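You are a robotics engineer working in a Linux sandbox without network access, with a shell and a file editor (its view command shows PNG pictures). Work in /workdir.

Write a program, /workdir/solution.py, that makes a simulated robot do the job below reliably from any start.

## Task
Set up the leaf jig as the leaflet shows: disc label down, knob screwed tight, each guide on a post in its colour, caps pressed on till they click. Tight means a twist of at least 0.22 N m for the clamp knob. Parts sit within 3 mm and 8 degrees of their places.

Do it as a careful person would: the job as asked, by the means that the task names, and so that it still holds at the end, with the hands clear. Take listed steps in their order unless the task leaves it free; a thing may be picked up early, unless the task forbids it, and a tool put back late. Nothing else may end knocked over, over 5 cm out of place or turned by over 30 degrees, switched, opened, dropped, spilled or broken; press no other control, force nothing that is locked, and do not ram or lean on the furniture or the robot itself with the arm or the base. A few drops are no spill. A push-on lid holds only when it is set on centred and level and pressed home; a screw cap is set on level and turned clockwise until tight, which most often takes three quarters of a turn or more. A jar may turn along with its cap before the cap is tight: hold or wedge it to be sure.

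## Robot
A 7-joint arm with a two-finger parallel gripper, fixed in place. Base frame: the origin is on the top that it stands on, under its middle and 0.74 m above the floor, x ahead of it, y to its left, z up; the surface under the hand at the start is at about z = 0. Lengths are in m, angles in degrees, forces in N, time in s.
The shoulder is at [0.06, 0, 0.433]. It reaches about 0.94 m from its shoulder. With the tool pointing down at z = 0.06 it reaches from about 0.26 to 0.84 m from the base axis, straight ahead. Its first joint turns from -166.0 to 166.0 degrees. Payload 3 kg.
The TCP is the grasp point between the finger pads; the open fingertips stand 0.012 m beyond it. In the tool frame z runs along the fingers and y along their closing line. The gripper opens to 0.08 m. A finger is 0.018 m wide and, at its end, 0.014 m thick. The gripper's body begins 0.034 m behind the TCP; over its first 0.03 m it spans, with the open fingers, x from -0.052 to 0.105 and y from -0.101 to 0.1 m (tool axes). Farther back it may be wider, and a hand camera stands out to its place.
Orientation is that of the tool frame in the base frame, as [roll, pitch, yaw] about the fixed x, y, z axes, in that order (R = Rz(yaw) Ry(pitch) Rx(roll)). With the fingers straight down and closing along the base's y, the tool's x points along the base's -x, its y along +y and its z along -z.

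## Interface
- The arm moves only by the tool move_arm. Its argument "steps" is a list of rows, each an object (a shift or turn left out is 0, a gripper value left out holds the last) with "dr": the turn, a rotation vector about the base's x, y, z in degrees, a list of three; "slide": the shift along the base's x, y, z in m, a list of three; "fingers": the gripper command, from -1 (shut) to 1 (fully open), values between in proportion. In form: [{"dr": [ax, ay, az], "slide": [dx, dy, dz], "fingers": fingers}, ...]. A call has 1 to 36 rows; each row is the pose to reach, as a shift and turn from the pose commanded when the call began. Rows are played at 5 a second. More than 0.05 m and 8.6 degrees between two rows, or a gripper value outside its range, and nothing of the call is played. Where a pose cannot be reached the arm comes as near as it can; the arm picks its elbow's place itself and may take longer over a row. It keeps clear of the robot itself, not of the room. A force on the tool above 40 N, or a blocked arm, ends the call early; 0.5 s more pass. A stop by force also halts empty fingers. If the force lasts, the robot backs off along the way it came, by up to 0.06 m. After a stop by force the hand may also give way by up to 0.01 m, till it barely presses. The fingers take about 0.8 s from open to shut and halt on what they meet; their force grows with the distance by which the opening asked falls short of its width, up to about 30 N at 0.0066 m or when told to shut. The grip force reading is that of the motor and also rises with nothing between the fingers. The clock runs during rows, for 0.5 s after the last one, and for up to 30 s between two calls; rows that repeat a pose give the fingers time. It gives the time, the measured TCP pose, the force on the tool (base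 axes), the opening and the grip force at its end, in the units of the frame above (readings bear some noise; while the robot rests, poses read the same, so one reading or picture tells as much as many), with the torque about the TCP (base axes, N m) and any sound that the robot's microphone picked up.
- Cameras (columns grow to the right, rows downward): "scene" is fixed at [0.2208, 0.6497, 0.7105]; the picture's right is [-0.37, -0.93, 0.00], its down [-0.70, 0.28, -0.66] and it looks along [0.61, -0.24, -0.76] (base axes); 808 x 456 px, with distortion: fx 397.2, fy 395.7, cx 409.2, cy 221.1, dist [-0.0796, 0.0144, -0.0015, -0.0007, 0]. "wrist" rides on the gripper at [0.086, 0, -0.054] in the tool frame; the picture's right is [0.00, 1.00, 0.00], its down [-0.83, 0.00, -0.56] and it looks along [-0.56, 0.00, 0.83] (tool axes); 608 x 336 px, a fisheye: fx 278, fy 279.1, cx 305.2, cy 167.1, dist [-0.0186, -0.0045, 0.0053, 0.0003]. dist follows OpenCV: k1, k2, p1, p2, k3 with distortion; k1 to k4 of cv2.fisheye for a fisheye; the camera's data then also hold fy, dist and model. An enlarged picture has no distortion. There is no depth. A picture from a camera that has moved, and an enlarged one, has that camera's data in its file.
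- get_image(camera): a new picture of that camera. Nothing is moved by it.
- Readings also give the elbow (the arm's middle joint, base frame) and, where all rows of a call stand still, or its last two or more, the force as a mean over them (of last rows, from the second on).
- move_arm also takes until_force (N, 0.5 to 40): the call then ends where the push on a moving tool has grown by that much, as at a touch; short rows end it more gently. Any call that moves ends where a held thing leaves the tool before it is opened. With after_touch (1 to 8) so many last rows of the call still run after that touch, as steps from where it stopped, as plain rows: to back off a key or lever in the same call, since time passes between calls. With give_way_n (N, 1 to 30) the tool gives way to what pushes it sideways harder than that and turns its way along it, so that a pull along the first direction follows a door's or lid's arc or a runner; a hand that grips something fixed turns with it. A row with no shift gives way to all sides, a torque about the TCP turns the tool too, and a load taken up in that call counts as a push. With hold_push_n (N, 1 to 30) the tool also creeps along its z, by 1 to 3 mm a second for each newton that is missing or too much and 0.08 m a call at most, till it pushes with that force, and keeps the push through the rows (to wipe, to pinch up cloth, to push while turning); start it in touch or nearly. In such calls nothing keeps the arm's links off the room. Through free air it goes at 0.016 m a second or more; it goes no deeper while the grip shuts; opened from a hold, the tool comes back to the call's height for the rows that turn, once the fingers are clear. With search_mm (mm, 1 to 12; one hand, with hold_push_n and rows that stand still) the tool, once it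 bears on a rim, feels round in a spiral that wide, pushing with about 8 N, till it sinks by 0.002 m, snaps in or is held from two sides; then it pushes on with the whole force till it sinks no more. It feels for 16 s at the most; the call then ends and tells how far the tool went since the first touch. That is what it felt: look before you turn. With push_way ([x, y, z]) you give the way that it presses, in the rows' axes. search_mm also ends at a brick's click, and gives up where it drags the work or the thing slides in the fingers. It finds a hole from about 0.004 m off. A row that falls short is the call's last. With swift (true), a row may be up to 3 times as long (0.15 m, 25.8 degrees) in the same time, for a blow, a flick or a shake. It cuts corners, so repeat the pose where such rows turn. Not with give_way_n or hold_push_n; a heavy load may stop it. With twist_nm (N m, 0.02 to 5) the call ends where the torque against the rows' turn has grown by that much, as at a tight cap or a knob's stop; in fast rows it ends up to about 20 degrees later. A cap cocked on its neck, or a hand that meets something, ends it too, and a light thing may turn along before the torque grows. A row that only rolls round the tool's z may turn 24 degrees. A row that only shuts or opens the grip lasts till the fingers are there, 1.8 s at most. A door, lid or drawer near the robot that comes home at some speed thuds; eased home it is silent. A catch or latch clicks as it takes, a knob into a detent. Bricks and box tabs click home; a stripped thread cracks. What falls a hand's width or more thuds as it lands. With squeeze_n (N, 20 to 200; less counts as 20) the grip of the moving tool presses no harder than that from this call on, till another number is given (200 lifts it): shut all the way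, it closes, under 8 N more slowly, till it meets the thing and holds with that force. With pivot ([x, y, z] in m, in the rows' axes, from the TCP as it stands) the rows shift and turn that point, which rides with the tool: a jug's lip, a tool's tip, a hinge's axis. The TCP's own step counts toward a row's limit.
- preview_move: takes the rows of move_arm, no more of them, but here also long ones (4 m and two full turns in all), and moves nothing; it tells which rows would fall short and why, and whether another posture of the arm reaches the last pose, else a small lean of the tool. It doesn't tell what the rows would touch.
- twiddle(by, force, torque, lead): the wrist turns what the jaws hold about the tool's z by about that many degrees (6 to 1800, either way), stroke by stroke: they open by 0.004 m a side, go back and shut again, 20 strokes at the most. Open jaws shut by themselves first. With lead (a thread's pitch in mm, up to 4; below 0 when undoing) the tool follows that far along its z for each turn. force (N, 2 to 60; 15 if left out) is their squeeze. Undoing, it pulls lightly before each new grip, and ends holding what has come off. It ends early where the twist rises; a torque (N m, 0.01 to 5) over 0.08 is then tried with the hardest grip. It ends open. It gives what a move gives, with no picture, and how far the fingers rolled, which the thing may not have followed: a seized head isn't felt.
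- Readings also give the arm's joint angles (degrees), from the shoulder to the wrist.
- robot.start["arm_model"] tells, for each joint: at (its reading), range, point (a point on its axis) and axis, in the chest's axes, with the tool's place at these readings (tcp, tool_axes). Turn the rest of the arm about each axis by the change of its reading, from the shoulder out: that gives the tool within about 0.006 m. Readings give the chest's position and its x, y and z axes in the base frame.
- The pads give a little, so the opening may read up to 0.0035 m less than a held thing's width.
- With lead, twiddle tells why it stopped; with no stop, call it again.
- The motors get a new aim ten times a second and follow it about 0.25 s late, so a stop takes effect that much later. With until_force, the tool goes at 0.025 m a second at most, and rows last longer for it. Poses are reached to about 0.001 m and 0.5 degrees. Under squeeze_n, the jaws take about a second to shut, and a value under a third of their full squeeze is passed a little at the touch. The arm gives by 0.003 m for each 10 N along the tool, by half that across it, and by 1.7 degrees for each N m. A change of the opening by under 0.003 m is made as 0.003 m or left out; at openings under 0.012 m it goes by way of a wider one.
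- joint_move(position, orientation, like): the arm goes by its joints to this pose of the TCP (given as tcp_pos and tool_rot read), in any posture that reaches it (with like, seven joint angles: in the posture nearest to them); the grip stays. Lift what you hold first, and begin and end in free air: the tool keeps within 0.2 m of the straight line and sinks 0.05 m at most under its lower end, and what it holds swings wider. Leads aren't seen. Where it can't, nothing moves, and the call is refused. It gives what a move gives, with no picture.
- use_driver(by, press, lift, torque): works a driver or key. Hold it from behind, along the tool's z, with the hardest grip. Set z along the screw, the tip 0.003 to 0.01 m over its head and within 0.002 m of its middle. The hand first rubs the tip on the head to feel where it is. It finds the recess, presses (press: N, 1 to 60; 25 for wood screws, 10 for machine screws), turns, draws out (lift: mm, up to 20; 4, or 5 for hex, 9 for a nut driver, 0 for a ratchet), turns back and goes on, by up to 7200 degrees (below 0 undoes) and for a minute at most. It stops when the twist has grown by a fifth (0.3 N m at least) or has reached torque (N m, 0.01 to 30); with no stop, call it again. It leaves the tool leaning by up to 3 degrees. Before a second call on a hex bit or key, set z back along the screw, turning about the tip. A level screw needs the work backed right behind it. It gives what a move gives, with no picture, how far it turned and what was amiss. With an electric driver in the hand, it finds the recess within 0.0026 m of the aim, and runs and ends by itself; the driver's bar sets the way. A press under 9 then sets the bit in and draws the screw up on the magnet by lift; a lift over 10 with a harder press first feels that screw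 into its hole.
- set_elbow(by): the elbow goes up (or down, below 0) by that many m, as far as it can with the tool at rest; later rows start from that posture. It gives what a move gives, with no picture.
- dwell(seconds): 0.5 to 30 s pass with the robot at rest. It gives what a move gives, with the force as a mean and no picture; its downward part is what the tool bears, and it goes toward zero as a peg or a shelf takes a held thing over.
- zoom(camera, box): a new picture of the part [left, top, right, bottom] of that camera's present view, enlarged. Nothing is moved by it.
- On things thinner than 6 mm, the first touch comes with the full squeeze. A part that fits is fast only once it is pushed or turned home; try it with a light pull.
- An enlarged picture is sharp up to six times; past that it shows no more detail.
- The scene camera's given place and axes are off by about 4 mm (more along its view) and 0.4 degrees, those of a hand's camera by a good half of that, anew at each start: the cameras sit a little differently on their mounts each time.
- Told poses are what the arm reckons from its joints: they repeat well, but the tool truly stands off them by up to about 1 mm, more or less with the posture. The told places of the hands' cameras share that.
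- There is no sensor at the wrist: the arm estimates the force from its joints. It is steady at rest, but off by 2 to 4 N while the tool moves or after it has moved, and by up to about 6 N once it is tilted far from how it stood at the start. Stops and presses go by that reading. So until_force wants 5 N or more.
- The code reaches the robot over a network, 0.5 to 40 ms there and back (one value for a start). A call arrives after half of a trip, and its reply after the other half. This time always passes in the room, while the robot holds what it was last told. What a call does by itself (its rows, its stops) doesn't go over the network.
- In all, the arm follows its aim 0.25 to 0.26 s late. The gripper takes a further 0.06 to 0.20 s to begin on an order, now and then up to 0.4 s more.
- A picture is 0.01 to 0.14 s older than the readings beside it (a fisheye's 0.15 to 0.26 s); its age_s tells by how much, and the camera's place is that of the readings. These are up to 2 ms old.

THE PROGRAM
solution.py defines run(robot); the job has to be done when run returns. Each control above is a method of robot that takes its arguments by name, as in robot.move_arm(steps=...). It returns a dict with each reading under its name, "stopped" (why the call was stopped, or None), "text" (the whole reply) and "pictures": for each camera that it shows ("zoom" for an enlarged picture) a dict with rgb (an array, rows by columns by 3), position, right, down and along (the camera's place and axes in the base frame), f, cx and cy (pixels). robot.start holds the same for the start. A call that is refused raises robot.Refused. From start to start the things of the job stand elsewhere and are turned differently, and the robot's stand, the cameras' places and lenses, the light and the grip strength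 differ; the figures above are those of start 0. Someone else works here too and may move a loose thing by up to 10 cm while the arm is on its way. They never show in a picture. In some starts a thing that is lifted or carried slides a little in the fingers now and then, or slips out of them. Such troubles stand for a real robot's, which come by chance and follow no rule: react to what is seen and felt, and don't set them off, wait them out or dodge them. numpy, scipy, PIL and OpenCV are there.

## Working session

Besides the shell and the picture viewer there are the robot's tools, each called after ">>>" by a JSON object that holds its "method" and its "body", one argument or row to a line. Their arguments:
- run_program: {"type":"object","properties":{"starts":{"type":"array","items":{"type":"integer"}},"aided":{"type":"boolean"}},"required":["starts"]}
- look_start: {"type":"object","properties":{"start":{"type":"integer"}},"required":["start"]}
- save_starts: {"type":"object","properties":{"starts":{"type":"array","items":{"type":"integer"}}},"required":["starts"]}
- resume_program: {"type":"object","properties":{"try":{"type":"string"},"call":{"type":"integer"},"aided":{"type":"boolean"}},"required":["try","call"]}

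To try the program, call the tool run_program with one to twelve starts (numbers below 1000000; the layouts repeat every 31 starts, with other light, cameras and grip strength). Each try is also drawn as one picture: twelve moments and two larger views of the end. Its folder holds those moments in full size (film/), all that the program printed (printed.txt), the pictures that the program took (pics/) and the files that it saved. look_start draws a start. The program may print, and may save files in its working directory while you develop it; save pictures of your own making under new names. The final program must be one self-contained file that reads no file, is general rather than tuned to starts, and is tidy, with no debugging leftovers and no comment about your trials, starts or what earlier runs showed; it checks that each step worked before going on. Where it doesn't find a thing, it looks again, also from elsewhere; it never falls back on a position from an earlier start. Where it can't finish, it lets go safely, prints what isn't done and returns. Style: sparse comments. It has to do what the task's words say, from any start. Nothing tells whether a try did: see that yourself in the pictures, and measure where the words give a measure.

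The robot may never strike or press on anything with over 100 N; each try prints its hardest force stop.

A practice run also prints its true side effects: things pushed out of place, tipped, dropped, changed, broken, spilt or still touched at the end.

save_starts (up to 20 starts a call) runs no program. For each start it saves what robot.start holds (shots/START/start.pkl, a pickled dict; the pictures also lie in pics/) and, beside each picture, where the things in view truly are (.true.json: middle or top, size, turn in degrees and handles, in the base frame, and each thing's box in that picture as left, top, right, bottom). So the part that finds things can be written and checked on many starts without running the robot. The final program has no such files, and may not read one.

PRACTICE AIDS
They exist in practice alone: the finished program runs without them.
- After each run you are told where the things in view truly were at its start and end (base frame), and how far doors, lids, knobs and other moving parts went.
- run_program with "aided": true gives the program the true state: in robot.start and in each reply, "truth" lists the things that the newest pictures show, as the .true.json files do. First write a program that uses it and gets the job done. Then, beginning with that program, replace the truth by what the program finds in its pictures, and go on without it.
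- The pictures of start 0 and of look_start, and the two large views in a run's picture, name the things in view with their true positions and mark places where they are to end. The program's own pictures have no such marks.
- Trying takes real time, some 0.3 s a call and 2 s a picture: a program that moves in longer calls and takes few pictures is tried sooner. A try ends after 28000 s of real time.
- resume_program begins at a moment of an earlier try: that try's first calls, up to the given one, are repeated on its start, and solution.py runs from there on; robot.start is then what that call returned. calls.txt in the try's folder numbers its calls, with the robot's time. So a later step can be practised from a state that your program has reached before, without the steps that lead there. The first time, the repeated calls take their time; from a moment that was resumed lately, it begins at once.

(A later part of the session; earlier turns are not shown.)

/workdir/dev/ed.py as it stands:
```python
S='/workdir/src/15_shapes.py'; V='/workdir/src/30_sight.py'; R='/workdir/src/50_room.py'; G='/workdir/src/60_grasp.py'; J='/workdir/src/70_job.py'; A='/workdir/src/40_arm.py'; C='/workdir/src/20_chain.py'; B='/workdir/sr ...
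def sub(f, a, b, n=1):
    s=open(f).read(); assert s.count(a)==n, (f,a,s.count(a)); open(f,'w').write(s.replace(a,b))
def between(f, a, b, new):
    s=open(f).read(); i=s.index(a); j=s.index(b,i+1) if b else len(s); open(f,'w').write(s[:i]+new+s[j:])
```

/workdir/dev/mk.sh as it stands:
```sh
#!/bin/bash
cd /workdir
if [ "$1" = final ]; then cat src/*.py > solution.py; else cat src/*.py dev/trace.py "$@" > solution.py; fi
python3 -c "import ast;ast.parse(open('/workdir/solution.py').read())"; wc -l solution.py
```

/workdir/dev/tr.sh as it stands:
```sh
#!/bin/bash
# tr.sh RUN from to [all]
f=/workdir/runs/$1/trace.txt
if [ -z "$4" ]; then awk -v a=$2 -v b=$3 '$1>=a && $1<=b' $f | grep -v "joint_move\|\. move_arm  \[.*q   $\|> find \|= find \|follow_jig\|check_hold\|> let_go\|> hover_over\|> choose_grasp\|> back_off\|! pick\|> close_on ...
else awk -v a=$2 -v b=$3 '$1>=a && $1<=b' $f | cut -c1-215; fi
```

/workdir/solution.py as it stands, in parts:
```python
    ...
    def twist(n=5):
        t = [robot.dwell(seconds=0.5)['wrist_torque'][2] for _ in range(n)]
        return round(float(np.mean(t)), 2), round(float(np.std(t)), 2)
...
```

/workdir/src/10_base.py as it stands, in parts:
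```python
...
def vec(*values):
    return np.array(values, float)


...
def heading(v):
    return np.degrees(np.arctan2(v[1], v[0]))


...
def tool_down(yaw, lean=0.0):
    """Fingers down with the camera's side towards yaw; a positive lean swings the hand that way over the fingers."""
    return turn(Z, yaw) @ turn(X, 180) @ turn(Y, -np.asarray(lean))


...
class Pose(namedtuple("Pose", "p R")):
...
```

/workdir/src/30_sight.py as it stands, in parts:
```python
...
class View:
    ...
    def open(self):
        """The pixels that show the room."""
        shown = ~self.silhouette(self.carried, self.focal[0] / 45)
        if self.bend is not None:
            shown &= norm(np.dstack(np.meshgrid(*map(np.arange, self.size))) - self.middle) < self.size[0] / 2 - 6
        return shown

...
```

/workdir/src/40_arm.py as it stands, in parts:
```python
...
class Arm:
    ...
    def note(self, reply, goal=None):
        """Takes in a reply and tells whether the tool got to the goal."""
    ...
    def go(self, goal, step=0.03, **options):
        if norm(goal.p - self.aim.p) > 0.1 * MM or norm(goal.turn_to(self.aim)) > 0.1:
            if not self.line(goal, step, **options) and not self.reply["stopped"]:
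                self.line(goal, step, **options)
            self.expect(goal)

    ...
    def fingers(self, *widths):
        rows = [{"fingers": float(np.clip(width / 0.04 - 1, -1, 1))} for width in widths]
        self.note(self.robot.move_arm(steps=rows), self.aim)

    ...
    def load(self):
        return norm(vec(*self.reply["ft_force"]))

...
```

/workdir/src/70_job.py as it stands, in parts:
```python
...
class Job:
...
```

```bash
cd /workdir/dev; cat > /tmp/e.py <<'EOF'
exec(open('/workdir/dev/ed.py').read())
between(J, '    def tighten(self):', '    def reach_down_to', '''    def twist(self, by, torque):
        """Squares the fingers up round the knob's head and turns it; tells whether the twist rose to the torque."""
        arm = self.arm
        arm.fingers(0.046)
        arm.go(Pose(vec(*self.room.jig.p[:2], arm.aim.p[2]), tool_down(heading(arm.pose.R[:, 0]))), 0.005)
        arm.note(self.robot.twiddle(by=by, lead=1, torque=torque))
        return "torque asked for" in arm.reply["text"]

    def tighten(self):
        """Screws the knob down until the twist rises, and then pulls it up harder, as that reading is unsteady."""
        self.secured = any(self.twist(720, 0.3) for _ in range(6))
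        if self.secured:
            self.twist(120, 0.5)
        self.arm.fingers(0.05)

''')
EOF
python3 /tmp/e.py
cat > /workdir/dev/x_knob.py <<'EOF'

_tw0 = Job.twist
def _tw(self, by, torque):
    r = _tw0(self, by, torque)
    rep = self.arm.reply
    if r or by < 700:
        t = [x for x in (self.robot.get_image(camera='wrist').get('truth') or []) if 'knob' in x['name']]
        print('twist', by, torque, r, rep.get('fingers rolled'), rep.get('heard'), [{k: v for k, v in x.items() if k in ('turn', 'yaw', 'centre', 'turn_deg')} for x in t])
    return r
Job.twist = _tw
EOF
./mk.sh dev/x_knob.py; python3 - <<'EOF'
import json,glob
f=sorted(glob.glob('/workdir/shots/*/pics/*wrist*.true.json'))[0]
d=json.load(open(f)); print(str(d)[:900])
EOF
```

```text
1931 solution.py
{'time_s': 0.0, 'things': [{'name': 'leaf jig base', 'centre': [0.52, 0.145, 0.029], 'size': [0.15, 0.15, 0.059], 'yaw': -135.0, 'tilt': 0, 'foot_top_z': [0.0, 0.059], 'box': [385, 22, 525, 184]}, {'name': 'recordable disc', 'centre': [0.722, 0.246, 0.071], 'size': [0.118, 0.118, 0.001], 'yaw': 45.0, 'tilt': 90, 'foot_top_z': [0.012, 0.13], 'box': [465, 211, 512, 281]}, {'name': 'red arc guide', 'centre': [0.747, 0.402, 0.014], 'size': [0.062, 0.075, 0.013], 'yaw': -46.0, 'tilt': 17, 'foot_top_z': [-0.006, 0.034], 'box': [511, 211, 536, 232]}, {'name': 'blue arc guide', 'centre': [0.59, 0.273, 0.019], 'size': [0.056, 0.075, 0.013], 'yaw': -99.0, 'tilt': 0, 'foot_top_z': [0.012, 0.025], 'box': [500, 140, 529, 179]}, {'name': 'red arc guide', 'centre': [0.422, 0.031, 0.019], 'size': [0.062, 0.075, 0.013], 'yaw': -132.0, 'tilt': 0, 'foot_top_z': [0.012, 0.025], 'box': [370, 1, 433, 64]}, {'
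```

>>> {"method": "run_program", "body": {
  "starts": [104,105,112,113,114,115,116,117,118,119,120,121],
  "aided": true
}}

```text
start 104: the program ran to its end; ended at 51 s after 53 calls; force stops 0; side effects: none; picture: runs/028_start104/film.png
truly, at the start (base frame, m): leaf jig base middle [0.265, 0.52, 0.029], turned -90.0 degrees; recordable disc middle [0.336, 0.735, 0.071], turned 90.0 degrees; red arc guide middle [0.18, 0.79, 0.017], turned 103.0 degrees; blue arc guide middle [0.17, 0.67, 0.015], turned 78.0 degrees; red arc guide middle [0.204, 0.393, 0.019], turned -78.0 degrees; blue arc guide middle [0.232, 0.257, 0.019], turned -180.0 degrees; black post cap middle [0.257, 0.734, 0.019], turned 20.0 degrees; black post cap middle [0.283, 0.684, 0.019], turned -58.0 degrees; black post cap middle [0.302, 0.402, 0.019], turned -6.0 degrees; black post cap middle [0.263, 0.187, 0.007], turned -17.0 degrees; clamp knob middle [0.34, 0.28, 0.029], turned 92.0 degrees
truly, at the end (base frame, m): leaf jig base middle [0.265, 0.52, 0.029], turned -90.0 degrees; recordable disc middle [0.336, 0.735, 0.071], turned 90.0 degrees; red arc guide middle [0.18, 0.79, 0.017], turned 103.0 degrees; blue arc guide middle [0.17, 0.67, 0.015], turned 78.0 degrees; red arc guide middle [0.204, 0.393, 0.019], turned -78.0 degrees; blue arc guide middle [0.232, 0.257, 0.019], turned -180.0 degrees; black post cap middle [0.257, 0.734, 0.019], turned 20.0 degrees; black post cap middle [0.283, 0.684, 0.019], turned -58.0 degrees; black post cap middle [0.302, 0.402, 0.019], turned -6.0 degrees; black post cap middle [0.263, 0.187, 0.007], turned -17.0 degrees; clamp knob middle [0.34, 0.28, 0.029], turned 92.0 degrees
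Trying again: the arm didn't get there (it fell short)
Trying again: the arm didn't get there (it fell short)
Trying again: the arm didn't get there (it fell short)
Trying again: the arm didn't get there (it fell short)
Trying again: the arm didn't get there (it fell short)
Trying again: the arm didn't get there (it fell short)
Trying again: the arm didn't get there (it fell short)
Trying again: the arm didn't get there (it fell short)
Trying again: the arm didn't get there (it fell short)
Trying again: the arm didn't get there (it fell short)
Trying again: the arm didn't get there (it fell short)
Trying again: the arm didn't get there (it fell short)
Trying again: the arm didn't get there (it fell short)
^^^^^^
SystemError: dev abort

calls 53 wall 76 cpu 17

start 105: the program ran to its end; ended at 1308 s after 1103 calls; force stops 0; side effects: none; picture: runs/028_start105/film.png
truly, at the start (base frame, m): leaf jig base middle [0.555, 0.18, 0.029], turned -135.0 degrees; recordable disc middle [0.758, 0.281, 0.071], turned 45.0 degrees; red arc guide middle [0.712, 0.447, 0.019], turned 28.0 degrees; blue arc guide middle [0.59, 0.333, 0.018], turned -153.0 degrees; red arc guide middle [0.416, 0.083, 0.019], turned 135.0 degrees; blue arc guide middle [0.346, 0.018, 0.019], turned 135.0 degrees; black post cap middle [0.719, 0.296, 0.019], turned 79.0 degrees; black post cap middle [0.44, -0.023, 0.019], turned -132.0 degrees; black post cap middle [0.468, 0.149, 0.007], turned -143.0 degrees; clamp knob middle [0.319, -0.087, 0.017], turned -46.0 degrees
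truly, at the end (base frame, m): leaf jig base middle [0.555, 0.18, 0.029], turned -135.0 degrees; recordable disc middle [0.559, 0.176, 0.048], turned 45.0 degrees; red arc guide middle [0.712, 0.447, 0.019], turned 28.0 degrees; blue arc guide middle [0.59, 0.333, 0.018], turned -153.0 degrees; red arc guide middle [0.416, 0.083, 0.019], turned 135.0 degrees; blue arc guide middle [0.346, 0.018, 0.019], turned 135.0 degrees; black post cap middle [0.782, 0.425, 0.007], turned 55.0 degrees; black post cap middle [0.719, 0.296, 0.019], turned 79.0 degrees; black post cap middle [0.44, -0.023, 0.019], turned -132.0 degrees; black post cap middle [0.468, 0.149, 0.007], turned -143.0 degrees; clamp knob middle [0.319, -0.087, 0.017], turned -46.0 degrees; leaf jig leaflet middle [0.76, 0.045, 0.133], turned -128.0 degrees; jig disc board middle [0.714, 0.325, 0.016], turned -135.0 degrees; jig knob board middle [0.41, 0.021, 0.006], turned -135.0 degrees
Trying again: not seen in place: disc label down on the hub
Trying again: the disc wasn't found in its rack
Trying again: the disc wasn't found in its rack
Trying again: the disc wasn't found in its rack
Trying again: the disc wasn't found in its rack
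Trying again: the disc wasn't found in its rack
Trying again: the disc wasn't found in its rack
Trying again: the disc wasn't found in its rack
Trying again: the disc wasn't found in its rack
Trying again: the disc wasn't found in its rack
Trying again: the disc wasn't found in its rack
Trying again: the disc wasn't found in its rack
Stopped: too many tries failed
^^^^^^
SystemError: dev abort

calls 1103 wall 1604 cpu 128

start 112: the program ran to its end; ended at 1001 s after 654 calls; force stops 0; side effects: none; picture: runs/028_start112/film.png
truly, at the start (base frame, m): leaf jig base middle [0.531, 0.208, 0.029], turned -147.0 degrees; recordable disc middle [0.758, 0.281, 0.071], turned 45.0 degrees; red arc guide middle [0.702, 0.425, 0.019], turned 161.0 degrees; blue arc guide middle [0.65, 0.322, 0.019], turned 135.0 degrees; red arc guide middle [0.416, 0.083, 0.019], turned 135.0 degrees; blue arc guide middle [0.346, 0.018, 0.019], turned 135.0 degrees; black post cap middle [0.792, 0.418, 0.009], turned 129.0 degrees; black post cap middle [0.699, 0.293, 0.019], turned -28.0 degrees; black post cap middle [0.364, -0.06, 0.019], turned 177.0 degrees; black post cap middle [0.45, -0.028, 0.019], turned -28.0 degrees; clamp knob middle [0.413, -0.089, 0.029], turned -124.0 degrees; leaf jig leaflet middle [0.743, -0.006, 0.133], turned -138.0 degrees; jig knob board middle [0.41, 0.021, 0.006], turned -135.0 degrees; jig disc board middle [0.714, 0.325, 0.016], turned -135.0 degrees
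truly, at the end (base frame, m): leaf jig base middle [0.531, 0.208, 0.029], turned -147.0 degrees; recordable disc middle [0.531, 0.207, 0.037], turned 32.0 degrees; red arc guide middle [0.519, 0.152, 0.044], turned -105.0 degrees; blue arc guide middle [0.472, 0.221, 0.044], turned 168.0 degrees; red arc guide middle [0.543, 0.263, 0.044], turned 78.0 degrees; blue arc guide middle [0.589, 0.195, 0.044], turned -12.0 degrees; black post cap middle [0.455, 0.224, 0.058], turned -44.0 degrees; black post cap middle [0.606, 0.191, 0.058], turned -36.0 degrees; black post cap middle [0.547, 0.283, 0.058], turned -160.0 degrees; black post cap middle [0.514, 0.132, 0.058], turned -36.0 degrees; clamp knob middle [0.531, 0.208, 0.054], turned -80.0 degrees; jig disc board middle [0.714, 0.325, 0.016], turned -135.0 degrees; jig knob board middle [0.41, 0.021, 0.006], turned -135.0 degrees; leaf jig leaflet middle [0.743, -0.006, 0.133], turned -138.0 degrees
twist 720 0.3 True 1.0 None [{'centre': [0.531, 0.208, 0.054], 'yaw': -76.0}, {'centre': [0.41, 0.021, 0.006], 'yaw': -135.0}]
twist 120 0.5 True 51.0 None [{'centre': [0.531, 0.208, 0.054], 'yaw': -80.0}, {'centre': [0.41, 0.021, 0.006], 'yaw': -135.0}]
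The leaf jig is set up.
calls 654 wall 1495 cpu 52

start 113: the program ran to its end; ended at 1009 s after 646 calls; force stops 0; side effects: none; picture: runs/028_start113/film.png
truly, at the start (base frame, m): leaf jig base middle [0.265, 0.37, 0.029], turned -90.0 degrees; recordable disc middle [0.335, 0.567, 0.071], turned 88.0 degrees; red arc guide middle [0.192, 0.67, 0.019], turned 128.0 degrees; blue arc guide middle [0.229, 0.524, 0.019], turned 178.0 degrees; red arc guide middle [0.248, 0.227, 0.019], turned 62.0 degrees; blue arc guide middle [0.24, 0.119, 0.019], turned 178.0 degrees; black post cap middle [0.341, 0.682, 0.007], turned -65.0 degrees; black post cap middle [0.292, 0.52, 0.019], turned 37.0 degrees; black post cap middle [0.362, 0.263, 0.019], turned -34.0 degrees; black post cap middle [0.34, 0.046, 0.009], turned -5.0 degrees; clamp knob middle [0.334, 0.132, 0.029], turned -80.0 degrees; jig disc board middle [0.273, 0.57, 0.016], turned -92.0 degrees; jig knob board middle [0.272, 0.168, 0.006], turned -94.0 degrees; leaf jig leaflet middle [0.538, 0.292, 0.133], turned -81.0 degrees
truly, at the end (base frame, m): leaf jig base middle [0.265, 0.369, 0.029], turned -90.0 degrees; recordable disc middle [0.265, 0.369, 0.037], turned 89.0 degrees; red arc guide middle [0.225, 0.41, 0.044], turned 135.0 degrees; blue arc guide middle [0.308, 0.411, 0.044], turned 45.0 degrees; red arc guide middle [0.305, 0.33, 0.044], turned -45.0 degrees; blue arc guide middle [0.223, 0.328, 0.044], turned -135.0 degrees; black post cap middle [0.211, 0.315, 0.058], turned -67.0 degrees; black post cap middle [0.319, 0.315, 0.058], turned 19.0 degrees; black post cap middle [0.211, 0.424, 0.058], turned -26.0 degrees; black post cap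 middle [0.32, 0.424, 0.058], turned 34.0 degrees; clamp knob middle [0.265, 0.369, 0.054], turned -62.0 degrees; jig knob board middle [0.272, 0.168, 0.006], turned -94.0 degrees; jig disc board middle [0.273, 0.57, 0.016], turned -92.0 degrees; leaf jig leaflet middle [0.538, 0.292, 0.133], turned -81.0 degrees
twist 720 0.3 True 675.0 None [{'centre': [0.265, 0.37, 0.054], 'yaw': -55.0}, {'centre': [0.272, 0.168, 0.006], 'yaw': -94.0}]
twist 120 0.5 True 1.0 None [{'centre': [0.265, 0.37, 0.054], 'yaw': -62.0}, {'centre': [0.272, 0.168, 0.006], 'yaw': -94.0}]
Trying again: there is no clear way
The leaf jig is set up.
calls 646 wall 1476 cpu 52

start 114: the program ran to its end; ended at 1862 s after 1339 calls; force stops 0; side effects: none; picture: runs/028_start114/film.png
truly, at the start (base frame, m): leaf jig base middle [0.265, 0.42, 0.029], turned -90.0 degrees; recordable disc middle [0.341, 0.633, 0.071], turned 85.0 degrees; red arc guide middle [0.183, 0.75, 0.015], turned -159.0 degrees; blue arc guide middle [0.187, 0.639, 0.018], turned 166.0 degrees; red arc guide middle [0.239, 0.264, 0.019], turned 178.0 degrees; blue arc guide middle [0.232, 0.168, 0.019], turned 178.0 degrees; black post cap middle [0.295, 0.756, 0.009], turned 171.0 degrees; black post cap middle [0.321, 0.72, 0.019], turned -156.0 degrees; black post cap middle [0.255, 0.074, 0.007], turned 65.0 degrees; black post cap middle [0.345, 0.095, 0.007], turned -16.0 degrees; clamp knob middle [0.402, 0.171, 0.018], turned -94.0 degrees; jig disc board middle [0.279, 0.638, 0.016], turned -95.0 degrees; leaf jig leaflet middle [0.535, 0.487, 0.133], turned -92.0 degrees; jig knob board middle [0.277, 0.214, 0.006], turned -92.0 degrees
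truly, at the end (base frame, m): leaf jig base middle [0.264, 0.418, 0.029], turned -92.0 degrees; recordable disc middle [0.264, 0.418, 0.037], turned 87.0 degrees; red arc guide middle [0.303, 0.377, 0.044], turned -47.0 degrees; blue arc guide middle [0.22, 0.378, 0.044], turned -137.0 degrees; red arc guide middle [0.226, 0.46, 0.044], turned 134.0 degrees; blue arc guide middle [0.308, 0.459, 0.044], turned 43.0 degrees; black post cap middle [0.32, 0.471, 0.058], turned -73.0 degrees; black post cap middle [0.212, 0.475, 0.058], turned 179.0 degrees; black post cap middle [0.233, 0.063, 0.009], turned 120.0 degrees; black post cap middle [0.208, 0.366, 0.058], turned 96.0 degrees; clamp knob middle [0.264, 0.418, 0.054], turned 60.0 degrees; jig knob board middle [0.277, 0.214, 0.006], turned -92.0 degrees; orange club t-shirt middle [0.339, -0.086, 0.039], its own corners (two of the hem, then the upper outer ends) [[0.242, -0.101, 0.006], [0.332, -0.119, 0.006], [0.412, -0.15, 0.005], [0.303, -0.005, 0.005]], the middle of its top edge [0.438, -0.049, 0.015], 21% lying open; shirt basket middle [0.34, -0.09, 0.033], turned -90.0 degrees
twist 720 0.3 True 1.0 None [{'centre': [0.265, 0.42, 0.054], 'yaw': 71.0}, {'centre': [0.277, 0.214, 0.006], 'yaw': -92.0}]
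twist 120 0.5 False 120.0 None [{'centre': [0.264, 0.419, 0.054], 'yaw': 60.0}, {'centre': [0.277, 0.214, 0.006], 'yaw': -92.0}]
Trying again: the arm didn't get there (stopped in row 6: the held thing left the tool; the commanded pose is now the measured one)
Trying again: the arm didn't get there (stopped in row 5: the held thing left the tool; the commanded pose is now the measured one)
Trying again: there is no clear way to the cap
Trying again: the arm didn't get there (the held thing left the tool; the commanded pose is now the measured one)
Trying again: the cap didn't go on
Trying again: the cap didn't go on
Trying again: there is no clear way to the cap
Trying again: there is no clear way to the cap
Trying again: no cap was found
Trying again: there is no clear way to the cap
Trying again: there is no clear way to the cap
Trying again: there is no clear way to the cap
Trying again: there is no clear way to the cap
^^^^^^
SystemError: dev abort

calls 1339 wall 2286 cpu 127

start 115: the program ran to its end; ended at 894 s after 561 calls; force stops 0; side effects: none; picture: runs/028_start115/film.png
truly, at the start (base frame, m): leaf jig base middle [0.52, 0.145, 0.029], turned -135.0 degrees; recordable disc middle [0.722, 0.246, 0.071], turned 45.0 degrees; red arc guide middle [0.703, 0.385, 0.019], turned 102.0 degrees; blue arc guide middle [0.583, 0.299, 0.019], turned -134.0 degrees; red arc guide middle [0.386, 0.052, 0.019], turned 138.0 degrees; blue arc guide middle [0.319, -0.017, 0.019], turned 138.0 degrees; black post cap middle [0.697, 0.276, 0.019], turned -98.0 degrees; black post cap middle [0.66, 0.175, 0.019], turned -40.0 degrees; black post cap middle [0.476, 0.039, 0.019], turned -44.0 degrees; black post cap middle [0.345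, -0.11, 0.019], turned 111.0 degrees; clamp knob middle [0.389, -0.079, 0.029], turned -46.0 degrees
truly, at the end (base frame, m): leaf jig base middle [0.52, 0.144, 0.029], turned -135.0 degrees; recordable disc middle [0.52, 0.144, 0.037], turned 43.0 degrees; red arc guide middle [0.52, 0.087, 0.044], turned -90.0 degrees; blue arc guide middle [0.46, 0.145, 0.044], turned 180.0 degrees; red arc guide middle [0.52, 0.201, 0.044], turned 91.0 degrees; blue arc guide middle [0.579, 0.144, 0.044], turned -1.0 degrees; black post cap middle [0.52, 0.221, 0.058], turned -120.0 degrees; black post cap middle [0.597, 0.144, 0.058], turned 138.0 degrees; black post cap middle [0.519, 0.067, 0.058], turned -10.0 degrees; black post cap middle [0.443, 0.145, 0.058], turned -176.0 degrees; clamp knob middle [0.52, 0.144, 0.054], turned -22.0 degrees; leaf jig leaflet middle [0.772, 0.035, 0.133], turned -140.0 degrees; jig knob board middle [0.383, -0.01, 0.006], turned -132.0 degrees; jig disc board middle [0.679, 0.29, 0.016], turned -135.0 degrees
twist 720 0.3 True 675.0 None [{'centre': [0.52, 0.145, 0.054], 'yaw': -17.0}, {'centre': [0.383, -0.01, 0.006], 'yaw': -132.0}]
twist 120 0.5 True 15.0 None [{'centre': [0.519, 0.144, 0.054], 'yaw': -21.0}, {'centre': [0.383, -0.01, 0.006], 'yaw': -132.0}]
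The leaf jig is set up.
calls 561 wall 1384 cpu 42

start 116: the program ran to its end; ended at 960 s after 615 calls; force stops 0; side effects: none; picture: runs/028_start116/film.png
truly, at the start (base frame, m): leaf jig base middle [0.491, 0.192, 0.029], turned -49.0 degrees; recordable disc middle [0.722, 0.246, 0.071], turned 45.0 degrees; red arc guide middle [0.776, 0.429, 0.007], turned 135.0 degrees; blue arc guide middle [0.615, 0.286, 0.019], turned 135.0 degrees; red arc guide middle [0.396, 0.05, 0.019], turned -3.0 degrees; blue arc guide middle [0.311, -0.029, 0.019], turned -178.0 degrees; black post cap middle [0.708, 0.288, 0.019], turned 6.0 degrees; black post cap middle [0.652, 0.196, 0.019], turned 108.0 degrees; black post cap middle [0.518, 0.01, 0.007], turned -170.0 degrees; black post cap middle [0.356, -0.14, 0.019], turned -76.0 degrees; clamp knob middle [0.436, -0.064, 0.029], turned -4.0 degrees; jig knob board middle [0.375, -0.014, 0.006], turned -135.0 degrees; leaf jig leaflet middle [0.73, -0.047, 0.133], turned -139.0 degrees; jig disc board middle [0.679, 0.29, 0.016], turned -135.0 degrees
truly, at the end (base frame, m): leaf jig base middle [0.491, 0.19, 0.029], turned -48.0 degrees; recordable disc middle [0.491, 0.19, 0.037], turned 41.0 degrees; red arc guide middle [0.547, 0.187, 0.044], turned -4.0 degrees; blue arc guide middle [0.495, 0.25, 0.044], turned 87.0 degrees; red arc guide middle [0.435, 0.194, 0.044], turned 177.0 degrees; blue arc guide middle [0.487, 0.131, 0.044], turned -93.0 degrees; black post cap middle [0.486, 0.114, 0.058], turned -15.0 degrees; black post cap middle [0.568, 0.186, 0.058], turned -142.0 degrees; black post cap middle [0.496, 0.267, 0.058], turned -130.0 degrees; black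 post cap middle [0.414, 0.195, 0.058], turned 12.0 degrees; clamp knob middle [0.491, 0.19, 0.054], turned 14.0 degrees; jig knob board middle [0.375, -0.014, 0.006], turned -135.0 degrees; jig disc board middle [0.679, 0.29, 0.016], turned -135.0 degrees
twist 720 0.3 True 675.0 None [{'centre': [0.491, 0.191, 0.054], 'yaw': 20.0}, {'centre': [0.375, -0.014, 0.006], 'yaw': -135.0}]
twist 120 0.5 True 1.0 None [{'centre': [0.491, 0.191, 0.054], 'yaw': 14.0}, {'centre': [0.375, -0.014, 0.006], 'yaw': -135.0}]
Trying again: the red guide is no longer where it was
The leaf jig is set up.
calls 615 wall 1433 cpu 49

start 117: the program ran to its end; ended at 987 s after 639 calls; force stops 0; side effects: none; picture: runs/028_start117/film.png
truly, at the start (base frame, m): leaf jig base middle [0.265, 0.47, 0.029], turned -90.0 degrees; recordable disc middle [0.336, 0.685, 0.071], turned 90.0 degrees; red arc guide middle [0.243, 0.786, 0.019], turned -29.0 degrees; blue arc guide middle [0.232, 0.637, 0.019], turned -180.0 degrees; red arc guide middle [0.229, 0.312, 0.019], turned 1.0 degrees; blue arc guide middle [0.233, 0.215, 0.019], turned 178.0 degrees; black post cap middle [0.175, 0.623, 0.007], turned -176.0 degrees; black post cap middle [0.347, 0.588, 0.019], turned -2.0 degrees; black post cap middle [0.329, 0.145, 0.007], turned 34.0 degrees; black post cap middle [0.353, 0.199, 0.019], turned -67.0 degrees; clamp knob middle [0.399, 0.257, 0.018], turned -94.0 degrees; jig knob board middle [0.278, 0.261, 0.006], turned -92.0 degrees
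truly, at the end (base frame, m): leaf jig base middle [0.265, 0.47, 0.029], turned -90.0 degrees; recordable disc middle [0.265, 0.469, 0.037], turned 89.0 degrees; red arc guide middle [0.225, 0.51, 0.044], turned 135.0 degrees; blue arc guide middle [0.223, 0.428, 0.044], turned -135.0 degrees; red arc guide middle [0.305, 0.43, 0.044], turned -45.0 degrees; blue arc guide middle [0.307, 0.512, 0.044], turned 45.0 degrees; black post cap middle [0.319, 0.524, 0.058], turned -150.0 degrees; black post cap middle [0.211, 0.524, 0.058], turned -33.0 degrees; black post cap middle [0.21, 0.415, 0.058], turned 146.0 degrees; black post cap middle [0.319, 0.415, 0.058], turned -45.0 degrees; clamp knob middle [0.265, 0.47, 0.054], turned 8.0 degrees; jig disc board middle [0.275, 0.685, 0.016], turned -90.0 degrees; leaf jig leaflet middle [0.524, 0.549, 0.133], turned -79.0 degrees; jig knob board middle [0.278, 0.261, 0.006], turned -92.0 degrees
twist 720 0.3 True 1.0 None [{'centre': [0.265, 0.47, 0.054], 'yaw': 10.0}, {'centre': [0.278, 0.261, 0.006], 'yaw': -92.0}]
twist 120 0.5 True 1.0 None [{'centre': [0.265, 0.47, 0.054], 'yaw': 8.0}, {'centre': [0.278, 0.261, 0.006], 'yaw': -92.0}]
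The leaf jig is set up.
calls 639 wall 1414 cpu 50

start 118: the program ran to its end; ended at 996 s after 633 calls; force stops 0; side effects: none; picture: runs/028_start118/film.png
truly, at the start (base frame, m): leaf jig base middle [0.52, 0.145, 0.029], turned -135.0 degrees; recordable disc middle [0.722, 0.247, 0.071], turned 47.0 degrees; red arc guide middle [0.679, 0.342, 0.019], turned -134.0 degrees; blue arc guide middle [0.612, 0.282, 0.019], turned 137.0 degrees; red arc guide middle [0.374, 0.079, 0.019], turned 88.0 degrees; blue arc guide middle [0.31, -0.027, 0.019], turned -93.0 degrees; black post cap middle [0.574, 0.36, 0.01], turned 34.0 degrees; black post cap middle [0.641, 0.213, 0.019], turned -133.0 degrees; black post cap middle [0.481, -0.036, 0.019], turned 53.0 degrees; black post cap middle [0.407, -0.101, 0.019], turned 120.0 degrees; clamp knob middle [0.336, -0.128, 0.029], turned 107.0 degrees; jig disc board middle [0.676, 0.288, 0.016], turned -133.0 degrees; jig knob board middle [0.37, -0.016, 0.006], turned -140.0 degrees; leaf jig leaflet middle [0.628, -0.09, 0.133], turned -131.0 degrees
truly, at the end (base frame, m): leaf jig base middle [0.519, 0.144, 0.029], turned -136.0 degrees; recordable disc middle [0.519, 0.144, 0.037], turned 44.0 degrees; red arc guide middle [0.519, 0.087, 0.044], turned -92.0 degrees; blue arc guide middle [0.46, 0.145, 0.044], turned 179.0 degrees; red arc guide middle [0.519, 0.201, 0.044], turned 89.0 degrees; blue arc guide middle [0.579, 0.144, 0.044], turned -1.0 degrees; black post cap middle [0.52, 0.221, 0.058], turned 31.0 degrees; black post cap middle [0.518, 0.067, 0.058], turned 152.0 degrees; black post cap middle [0.596, 0.143, 0.058], turned -82.0 degrees; black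 post cap middle [0.442, 0.145, 0.058], turned 145.0 degrees; clamp knob middle [0.519, 0.144, 0.054], turned 139.0 degrees; leaf jig leaflet middle [0.628, -0.09, 0.133], turned -131.0 degrees; jig disc board middle [0.676, 0.288, 0.016], turned -133.0 degrees; jig knob board middle [0.37, -0.016, 0.006], turned -140.0 degrees
twist 720 0.3 True 2.0 None [{'centre': [0.52, 0.145, 0.054], 'yaw': 145.0}, {'centre': [0.37, -0.016, 0.006], 'yaw': -140.0}]
twist 120 0.5 True 75.0 None [{'centre': [0.519, 0.144, 0.054], 'yaw': 139.0}, {'centre': [0.37, -0.016, 0.006], 'yaw': -140.0}]
The leaf jig is set up.
calls 633 wall 1506 cpu 53

start 119: the program ran to its end; ended at 1085 s after 683 calls; force stops 0; side effects: none; picture: runs/028_start119/film.png
truly, at the start (base frame, m): leaf jig base middle [0.265, 0.37, 0.029], turned -90.0 degrees; recordable disc middle [0.336, 0.581, 0.071], turned 93.0 degrees; red arc guide middle [0.204, 0.701, 0.014], turned 85.0 degrees; blue arc guide middle [0.24, 0.577, 0.019], turned 86.0 degrees; red arc guide middle [0.256, 0.207, 0.019], turned 95.0 degrees; blue arc guide middle [0.232, 0.106, 0.019], turned -179.0 degrees; black post cap middle [0.314, 0.521, 0.019], turned 167.0 degrees; black post cap middle [0.174, 0.566, 0.007], turned -111.0 degrees; black post cap middle [0.361, 0.136, 0.019], turned -13.0 degrees; black post cap middle [0.332, 0.285, 0.01], turned -122.0 degrees; clamp knob middle [0.354, 0.065, 0.029], turned 174.0 degrees; leaf jig leaflet middle [0.529, 0.266, 0.133], turned -97.0 degrees; jig knob board middle [0.275, 0.155, 0.006], turned -89.0 degrees
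truly, at the end (base frame, m): leaf jig base middle [0.265, 0.369, 0.029], turned -91.0 degrees; recordable disc middle [0.266, 0.369, 0.037], turned 89.0 degrees; red arc guide middle [0.305, 0.329, 0.044], turned -45.0 degrees; blue arc guide middle [0.308, 0.411, 0.044], turned 44.0 degrees; red arc guide middle [0.226, 0.409, 0.044], turned 135.0 degrees; blue arc guide middle [0.223, 0.327, 0.044], turned -136.0 degrees; black post cap middle [0.319, 0.314, 0.058], turned -126.0 degrees; black post cap middle [0.211, 0.424, 0.058], turned -133.0 degrees; black post cap middle [0.21, 0.315, 0.058], turned 4.0 degrees; black post cap middle [0.32, 0.423, 0.058], turned -107.0 degrees; clamp knob middle [0.265, 0.369, 0.054], turned -148.0 degrees; leaf jig leaflet middle [0.529, 0.266, 0.133], turned -97.0 degrees; jig disc board middle [0.274, 0.578, 0.016], turned -87.0 degrees; jig knob board middle [0.275, 0.155, 0.006], turned -89.0 degrees
twist 720 0.3 True 2.0 None [{'centre': [0.265, 0.37, 0.054], 'yaw': -143.0}, {'centre': [0.275, 0.155, 0.006], 'yaw': -89.0}]
twist 120 0.5 True 1.0 None [{'centre': [0.265, 0.37, 0.054], 'yaw': -148.0}, {'centre': [0.275, 0.155, 0.006], 'yaw': -89.0}]
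Trying again: the arm didn't get there (the held thing left the tool; the commanded pose is now the measured one)
Trying again: there is no clear way
The leaf jig is set up.
calls 683 wall 1540 cpu 55

start 120: the program ran to its end; ended at 877 s after 551 calls; force stops 0; side effects: none; picture: runs/028_start120/film.png
truly, at the start (base frame, m): leaf jig base middle [0.243, 0.473, 0.029], turned -93.0 degrees; recordable disc middle [0.345, 0.691, 0.071], turned 86.0 degrees; red arc guide middle [0.212, 0.78, 0.019], turned -89.0 degrees; blue arc guide middle [0.195, 0.633, 0.019], turned 131.0 degrees; red arc guide middle [0.235, 0.303, 0.019], turned -180.0 degrees; blue arc guide middle [0.232, 0.207, 0.019], turned -180.0 degrees; black post cap middle [0.182, 0.37, 0.007], turned 112.0 degrees; clamp knob middle [0.341, 0.227, 0.029], turned 46.0 degrees; orange club t-shirt middle [0.339, -0.036, 0.039], its own corners (two of the hem, then the upper outer ends) [[0.242, -0.052, 0.006], [0.331, -0.069, 0.006], [0.412, -0.1, 0.005], [0.303, 0.045, 0.005]], the middle of its top edge [0.438, 0.001, 0.015], 21% lying open; leaf jig leaflet middle [0.519, 0.405, 0.133], turned -84.0 degrees; shirt basket middle [0.34, -0.04, 0.033], turned -90.0 degrees; jig knob board middle [0.275, 0.255, 0.006], turned -90.0 degrees
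truly, at the end (base frame, m): leaf jig base middle [0.243, 0.473, 0.029], turned -94.0 degrees; recordable disc middle [0.243, 0.472, 0.037], turned 86.0 degrees; red arc guide middle [0.28, 0.43, 0.044], turned -49.0 degrees; blue arc guide middle [0.287, 0.512, 0.044], turned 41.0 degrees; red arc guide middle [0.205, 0.515, 0.044], turned 131.0 degrees; blue arc guide middle [0.198, 0.432, 0.044], turned -139.0 degrees; black post cap middle [0.192, 0.53, 0.058], turned 78.0 degrees; black post cap middle [0.185, 0.421, 0.058], turned 175.0 degrees; black post cap middle [0.301, 0.524, 0.058], turned 173.0 degrees; black post cap middle [0.294, 0.415, 0.058], turned 100.0 degrees; clamp knob middle [0.243, 0.473, 0.054], turned 70.0 degrees; jig knob board middle [0.275, 0.255, 0.006], turned -90.0 degrees; jig disc board middle [0.283, 0.695, 0.016], turned -94.0 degrees; leaf jig leaflet middle [0.519, 0.405, 0.133], turned -84.0 degrees
twist 720 0.3 True 1.0 None [{'centre': [0.243, 0.473, 0.054], 'yaw': 76.0}, {'centre': [0.275, 0.255, 0.006], 'yaw': -90.0}]
twist 120 0.5 True 1.0 None [{'centre': [0.243, 0.473, 0.054], 'yaw': 70.0}, {'centre': [0.275, 0.255, 0.006], 'yaw': -90.0}]
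The leaf jig is set up.
calls 551 wall 1316 cpu 44

start 121: the program ran to its end; ended at 949 s after 597 calls; force stops 0; side effects: none; picture: runs/028_start121/film.png
truly, at the start (base frame, m): leaf jig base middle [0.52, 0.145, 0.029], turned -135.0 degrees; recordable disc middle [0.722, 0.246, 0.071], turned 45.0 degrees; red arc guide middle [0.766, 0.418, 0.007], turned 173.0 degrees; blue arc guide middle [0.584, 0.307, 0.019], turned 81.0 degrees; red arc guide middle [0.386, 0.058, 0.019], turned 133.0 degrees; blue arc guide middle [0.313, -0.004, 0.019], turned 133.0 degrees; black post cap middle [0.648, 0.402, 0.007], turned 35.0 degrees; black post cap middle [0.643, 0.23, 0.019], turned 120.0 degrees; black post cap middle [0.473, -0.017, 0.019], turned -77.0 degrees; black post cap middle [0.34, -0.133, 0.007], turned 139.0 degrees; clamp knob middle [0.405, -0.065, 0.029], turned 125.0 degrees
truly, at the end (base frame, m): leaf jig base middle [0.518, 0.144, 0.029], turned -136.0 degrees; recordable disc middle [0.519, 0.144, 0.037], turned 43.0 degrees; red arc guide middle [0.518, 0.088, 0.044], turned -92.0 degrees; blue arc guide middle [0.579, 0.143, 0.044], turned -1.0 degrees; red arc guide middle [0.519, 0.201, 0.044], turned 89.0 degrees; blue arc guide middle [0.458, 0.146, 0.044], turned -179.0 degrees; black post cap middle [0.52, 0.221, 0.058], turned 7.0 degrees; black post cap middle [0.595, 0.143, 0.058], turned 170.0 degrees; black post cap middle [0.441, 0.146, 0.058], turned -37.0 degrees; black post cap middle [0.517, 0.067, 0.058], turned -5.0 degrees; clamp knob middle [0.518, 0.144, 0.054], turned 138.0 degrees; leaf jig leaflet middle [0.732, 0.008, 0.133], turned -136.0 degrees; jig knob board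 middle [0.378, -0.003, 0.006], turned -137.0 degrees; jig disc board middle [0.679, 0.29, 0.016], turned -135.0 degrees
twist 720 0.3 True 673.0 None [{'centre': [0.52, 0.145, 0.054], 'yaw': 144.0}, {'centre': [0.378, -0.003, 0.006], 'yaw': -137.0}]
twist 120 0.5 False 119.0 None [{'centre': [0.519, 0.145, 0.054], 'yaw': 139.0}, {'centre': [0.378, -0.003, 0.006], 'yaw': -137.0}]
The leaf jig is set up.
calls 597 wall 1451 cpu 47
```

```bash
cd /workdir/dev; ./tr.sh 028_start104 0 60 all | head -70; cat ../src/20_chain.py
```

```text
   0 > get_bearings
   0  > survey
   1   . move_arm  [-92.9 322.5 340.2] F [ 0.5  1.7 -1. ] w 0.0799 0.0 q   
   2   REFUSED joint_move it found no way there; nothing moved
   3   . move_arm  [-41.5 355.1 359.7] F [ 0.9 -0.3 -0.3] w 0.0799 0.1 q   
   4   . move_arm  [-40.3 356.1 359.7] F [ 0.  -0.8 -0.2] w 0.0799 0.1 q   {'out of reach, approached as far as the arm can': "row 1 (row 1: the arm would meet the robot's body; short by 0.022 m and 2.0 degrees)"}
   5   . move_arm  [-40.3 356.  359.7] F [ 0.1 -0.8 -0.1] w 0.0799 0.0 q   {'out of reach, approached as far as the arm can': "row 1 (row 1: the arm would meet the robot's body; short by 0.023 m and 2.0 degrees)"}
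   5  ! survey Trouble("the arm didn't get there (it fell short)")
   5 ! get_bearings Trouble("the arm didn't get there (it fell short)")
   5 > back_off
   6 > get_bearings
   6  > survey
   7   REFUSED joint_move it found no way there; nothing moved
   8   . move_arm  [-27.7 350.5 372.6] F [ 0.5  0.5 -0.8] w 0.0799 0.1 q   {'out of reach, approached as far as the arm can': "row 1 (row 1: the arm would meet the robot's body; short by 0.009 m and 2.0 degrees)"}
   9   . move_arm  [-27.7 350.5 372.4] F [ 0.5  0.4 -0.9] w 0.0799 0.1 q   {'out of reach, approached as far as the arm can': "row 1 (row 1: the arm would meet the robot's body; short by 0.018 m and 3.0 degrees)"}
   9  ! survey Trouble("the arm didn't get there (it fell short)")
   9 ! get_bearings Trouble("the arm didn't get there (it fell short)")
   9 > back_off
  10 > get_bearings
  10  > survey
  11   REFUSED joint_move it found no way there; nothing moved
  12   . move_arm  [-27.7 350.5 372.4] F [ 0.6  0.5 -0.8] w 0.0799 0.1 q   {'out of reach, approached as far as the arm can': "row 1 (row 1: the arm would meet the robot's body; short by 0.017 m and 5.0 degrees)"}
  13   . move_arm  [-27.7 350.5 372.4] F [ 0.6  0.3 -0.8] w 0.0799 0.0 q   {'out of reach, approached as far as the arm can': "row 1 (row 1: the arm would meet the robot's body; short by 0.017 m and 5.0 degrees)"}
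  13  ! survey Trouble("the arm didn't get there (it fell short)")
  13 ! get_bearings Trouble("the arm didn't get there (it fell short)")
  13 > back_off
  14 > get_bearings
  14  > survey
  15   REFUSED joint_move it found no way there; nothing moved
  16   . move_arm  [-27.7 350.5 372.4] F [ 0.7  0.3 -0.7] w 0.0799 0.2 q   {'out of reach, approached as far as the arm can': "row 1 (row 1: the arm would meet the robot's body; short by 0.017 m and 5.0 degrees)"}
  17   . move_arm  [-27.7 350.5 372.4] F [ 0.6  0.5 -0.8] w 0.0799 0.0 q   {'out of reach, approached as far as the arm can': "row 1 (row 1: the arm would meet the robot's body; short by 0.017 m and 5.0 degrees)"}
  17  ! survey Trouble("the arm didn't get there (it fell short)")
  17 ! get_bearings Trouble("the arm didn't get there (it fell short)")
  17 > back_off
  18 > get_bearings
  18  > survey
  19   REFUSED joint_move it found no way there; nothing moved
  20   . move_arm  [-27.7 350.5 372.4] F [ 0.4  0.5 -0.9] w 0.0799 0.1 q   {'out of reach, approached as far as the arm can': "row 1 (row 1: the arm would meet the robot's body; short by 0.017 m and 5.0 degrees)"}
  21   . move_arm  [-27.7 350.5 372.4] F [ 0.5  0.4 -1. ] w 0.0799 0.1 q   {'out of reach, approached as far as the arm can': "row 1 (row 1: the arm would meet the robot's body; short by 0.017 m and 5.0 degrees)"}
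  21  ! survey Trouble("the arm didn't get there (it fell short)")
  21 ! get_bearings Trouble("the arm didn't get there (it fell short)")
  21 > back_off
  22 > get_bearings
  22  > survey
  23   REFUSED joint_move it found no way there; nothing moved
  24   . move_arm  [-27.7 350.5 372.4] F [ 0.4  0.5 -0.8] w 0.0799 0.0 q   {'out of reach, approached as far as the arm can': "row 1 (row 1: the arm would meet the robot's body; short by 0.017 m and 5.0 degrees)"}
  25   . move_arm  [-27.7 350.5 372.4] F [ 0.5  0.4 -1. ] w 0.0799 0.0 q   {'out of reach, approached as far as the arm can': "row 1 (row 1: the arm would meet the robot's body; short by 0.017 m and 5.0 degrees)"}
  25  ! survey Trouble("the arm didn't get there (it fell short)")
  25 ! get_bearings Trouble("the arm didn't get there (it fell short)")
  25 > back_off
  26 > get_bearings
  26  > survey
  27   REFUSED joint_move it found no way there; nothing moved
  28   . move_arm  [-27.7 350.5 372.4] F [ 0.5  0.4 -0.9] w 0.0799 0.0 q   {'out of reach, approached as far as the arm can': "row 1 (row 1: the arm would meet the robot's body; short by 0.017 m and 5.0 degrees)"}
  29   . move_arm  [-27.7 350.5 372.4] F [ 0.5  0.4 -0.8] w 0.0799 0.0 q   {'out of reach, approached as far as the arm can': "row 1 (row 1: the arm would meet the robot's body; short by 0.017 m and 5.0 degrees)"}
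  29  ! survey Trouble("the arm didn't get there (it fell short)")
  29 ! get_bearings Trouble("the arm didn't get there (it fell short)")
  29 > back_off
  30 > get_bearings
  30  > survey
  31   REFUSED joint_move it found no way there; nothing moved
  32   . move_arm  [-27.7 350.5 372.4] F [ 0.6  0.5 -0.8] w 0.0799 0.0 q   {'out of reach, approached as far as the arm can': "row 1 (row 1: the arm would meet the robot's body; short by 0.017 m and 5.0 degrees)"}
  33   . move_arm  [-27.7 350.5 372.4] F [ 0.6  0.4 -0.9] w 0.0799 0.1 q   {'out of reach, approached as far as the arm can': "row 1 (row 1: the arm would meet the robot's body; short by 0.017 m and 5.0 degrees)"}
  33  ! survey Trouble("the arm didn't get there (it fell short)")
  33 ! get_bearings Trouble("the arm didn't get there (it fell short)")
  33 > back_off
  34 > get_bearings
  34  > survey
  35   REFUSED joint_move it found no way there; nothing moved
  36   . move_arm  [-27.7 350.5 372.4] F [ 0.5  0.3 -0.8] w 0.0799 0.0 q   {'out of reach, approached as far as the arm can': "row 1 (row 1: the arm would meet the robot's body; short by 0.017 m and 5.0 degrees)"}


# ---------------------------------------------------------------- the robot's own body

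def box_distance(points, low, high):
    return norm(np.maximum(0, np.maximum(low - points, points - high)))


HAND_POINTS = np.vstack([
    grid([-20, 0, 20], np.linspace(-94, 94, 11), [-34]),
    grid([-20, 20], [-101, 101], [-41, -70, -100]),
    grid([0], [107], [-85, -120]),
    grid([-52], [-16, 16], [-45, -82]),
    grid([-44, 44], [-25, 25], [-108, -150]),
    grid([10, 55], [-92], [-112, -140]),
    grid([94], [-14, 14], [-48]), grid([108], [-14, 14], [-68]), grid([74], [-14, 14], [-62]),
])
STAND = vec(-0.21, -0.135, 0.0), vec(0.152, 0.222, 0.1)
MAST = vec(-0.17, 0.17, 0.0)
BALL = np.vstack([ring(1000, 0, 8), ring(707, -707, 6), -Z])


def finger_points(width):
    one = np.vstack([grid([-8.8, -3, 3, 8.8], [0, 4.8, 9.6, 14.4], [12]), grid([-9, 9], [0, 7, 14.5], [6, 0, -6]),
                     grid([-10, 0, 10], [20], [-14]), grid([-11, 0, 11], [27], [-23])]) + width / 2 * Y
    return np.vstack([one, one * vec(1, -1, 1)])


def carry(p, R, points):
    """Tool points as they stand at each of many tool poses."""
    return p[:, None] + points @ R.transpose(0, 2, 1)


class Chain:
    """Kinematics of the arm, for many postures at once. Joint angles are in degrees."""

    def __init__(self, start):
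        model = start["arm_model"]
        chest = Pose(vec(*start["chest position"]), np.array(start["chest axes"]).T)
        self.at = np.array(model["at"])
        self.low, self.high = np.array(model["range"]).T
        self.points = chest @ np.array(model["point"])
        self.axes = unit(np.array(model["axis"]) @ chest.R.T)
        self.tool = chest @ Pose(vec(*model["tcp"]), Rotation.from_matrix(np.array(model["tool_axes"]).T).as_matrix())
        self.shoulder = self.points[0]

    def forward(self, q):
        q = np.atleast_2d(q)
        R, t = np.tile(np.eye(3), (len(q), 1, 1)), np.zeros((len(q), 3))
        points, axes = np.empty((2, len(q), 7, 3))
        for j in range(7):
            axes[:, j], points[:, j] = R @ self.axes[j], R @ self.points[j] + t
            S = Rotation.from_rotvec(axes[:, j] * (q[:, j] - self.at[j])[:, None], degrees=True).as_matrix()
            R, t = S @ R, np.einsum("nij,nj->ni", S, t - points[:, j]) + points[:, j]
        return R @ self.tool.p + t, R @ self.tool.R, points, axes

    def poses(self, q):
        return [Pose(p, R) for p, R in zip(*self.forward(q)[:2])]

    def descend(self, q, p, R, rounds, settle=0.0):
        """Damped Newton steps to the tool poses p, R. Gives the postures and whether each got there."""
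        q = q.copy()
        for k in range(rounds + 1):
            at, axes_now, points, axes = self.forward(q)
            error = np.hstack([p - at, 0.2 * Rotation.from_matrix(R @ axes_now.transpose(0, 2, 1)).as_rotvec()])
            if k == rounds:
                return q, norm(error) < 0.5 * MM
            J = np.concatenate([np.cross(axes, at[:, None] - points), 0.2 * axes], axis=2)
            J[(q <= self.low + 1) | (q >= self.high - 1)] *= 0.1
            damping = 1e-5 + 0.05 * norm(error) ** 2
            inverse = J @ np.linalg.inv(J.transpose(0, 2, 1) @ J + damping[:, None, None] * np.eye(6))
            drift = -self.awkwardness(q)[1] * settle * (k < rounds - 6)
            step = np.einsum("nij,nj->ni", inverse, error - np.einsum("nij,ni->nj", J, drift)) + drift
            step = np.degrees(step)
            q = np.clip(q + step / np.maximum(1, np.abs(step).max(1) / 25)[:, None], self.low + 1, self.high - 1)

    def awkwardness(self, q):
        """A cost for a swung elbow, a twisted forearm and joints near their stops, and its gradient."""
        weights = vec(0, 0, 1, 0, 0.25, 0, 0)
        over = np.radians(np.maximum(0, q - self.high + 25) + np.minimum(0, q - self.low - 25))
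        a = np.radians(q)
        return (weights * a ** 2 + 6 * over ** 2).sum(-1), 2 * weights * a + 12 * over

    def spheres(self, q):
        """Centres and radii of balls that cover the forearm and the wrist."""
        p, R, points, axes = self.forward(q)
        elbow, wrist, head, side = points[:, 3], points[:, 5], p - 0.21 * R[:, :, 2], axes[:, 5]
        back = -axes[:, 4] * np.sign(self.axes[4] @ (self.points[5] - self.points[3]))
        centres = [elbow, wrist + 0.3 * back, wrist + 0.2 * back + 0.03 * side, wrist + 0.1 * back + 0.07 * side,
                   wrist + 0.07 * side, wrist, head, head + 0.06 * R[:, :, 2]]
        return np.stack(centres, 1), vec(0.09, 0.07, 0.06, 0.045, 0.06, 0.055, 0.055, 0.046)

    def clearance(self, q):
        """The least gap from the arm to the table, and from arm and hand to the robot's stand, column and mast."""
        p, R, points, _ = self.forward(q)
        centres, radii = self.spheres(q)
        body = np.concatenate([centres, carry(p, R, HAND_POINTS)], axis=1)
        reach = np.concatenate([radii, np.zeros(len(HAND_POINTS))])
        column = box_distance(body, flat(self.shoulder), self.shoulder) - 0.075
        gaps = np.minimum.reduce([column, box_distance(body, *STAND), norm(flat(body - MAST)) - 0.06]) - reach
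        return np.minimum(gaps.min(1), (centres[:, :, 2] - radii).min(1) - 0.03)

    def solve(self, poses):
        """The best posture for each tool pose and its cost, which is infinite where there is none."""
        p, R = np.array([t.p for t in poses]), np.array([t.R for t in poses])
        away = p - 0.2 * R[:, :, 2] - self.shoulder
        bearing = np.degrees(np.arctan2(away[:, 1], away[:, 0]))
        starts = [(0, 0, 35), (-25, 70, 50), (25, -70, 50), (0, 140, 50), (0, -140, 50)]
        q = np.array([[b + swing_by, 35, -swing_by, 110, twist, bend, 0] for swing_by, twist, bend in starts
                      for b in bearing])
        p, R = np.tile(p, (len(starts), 1)), np.tile(R, (len(starts), 1, 1))
        _, now, _, axes = self.forward(q)
        roll = np.arctan2((np.cross(now[:, :, 0], R[:, :, 0]) * axes[:, 6]).sum(1), (now[:, :, 0] * R[:, :, 0]).sum(1))
        middle = (self.low[6] + self.high[6]) / 2
        q[:, 6] = (np.degrees(roll) - middle + 180) % 360 - 180 + middle
        q, reached = self.descend(np.clip(q, self.low + 5, self.high - 5), p, R, 36, 0.1)
        gap = self.clearance(q)
        cost = self.awkwardness(q)[0] + np.maximum(0, 1 - gap / 0.04) ** 2 + np.maximum(0, 50 - q[:, 3]) ** 2 / 400
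        cost = np.where(reached & (gap > 0.006), cost, np.inf).reshape(len(starts), -1)
        return q.reshape(len(starts), -1, 7)[cost.argmin(0), np.arange(len(poses))], cost.min(0)
```

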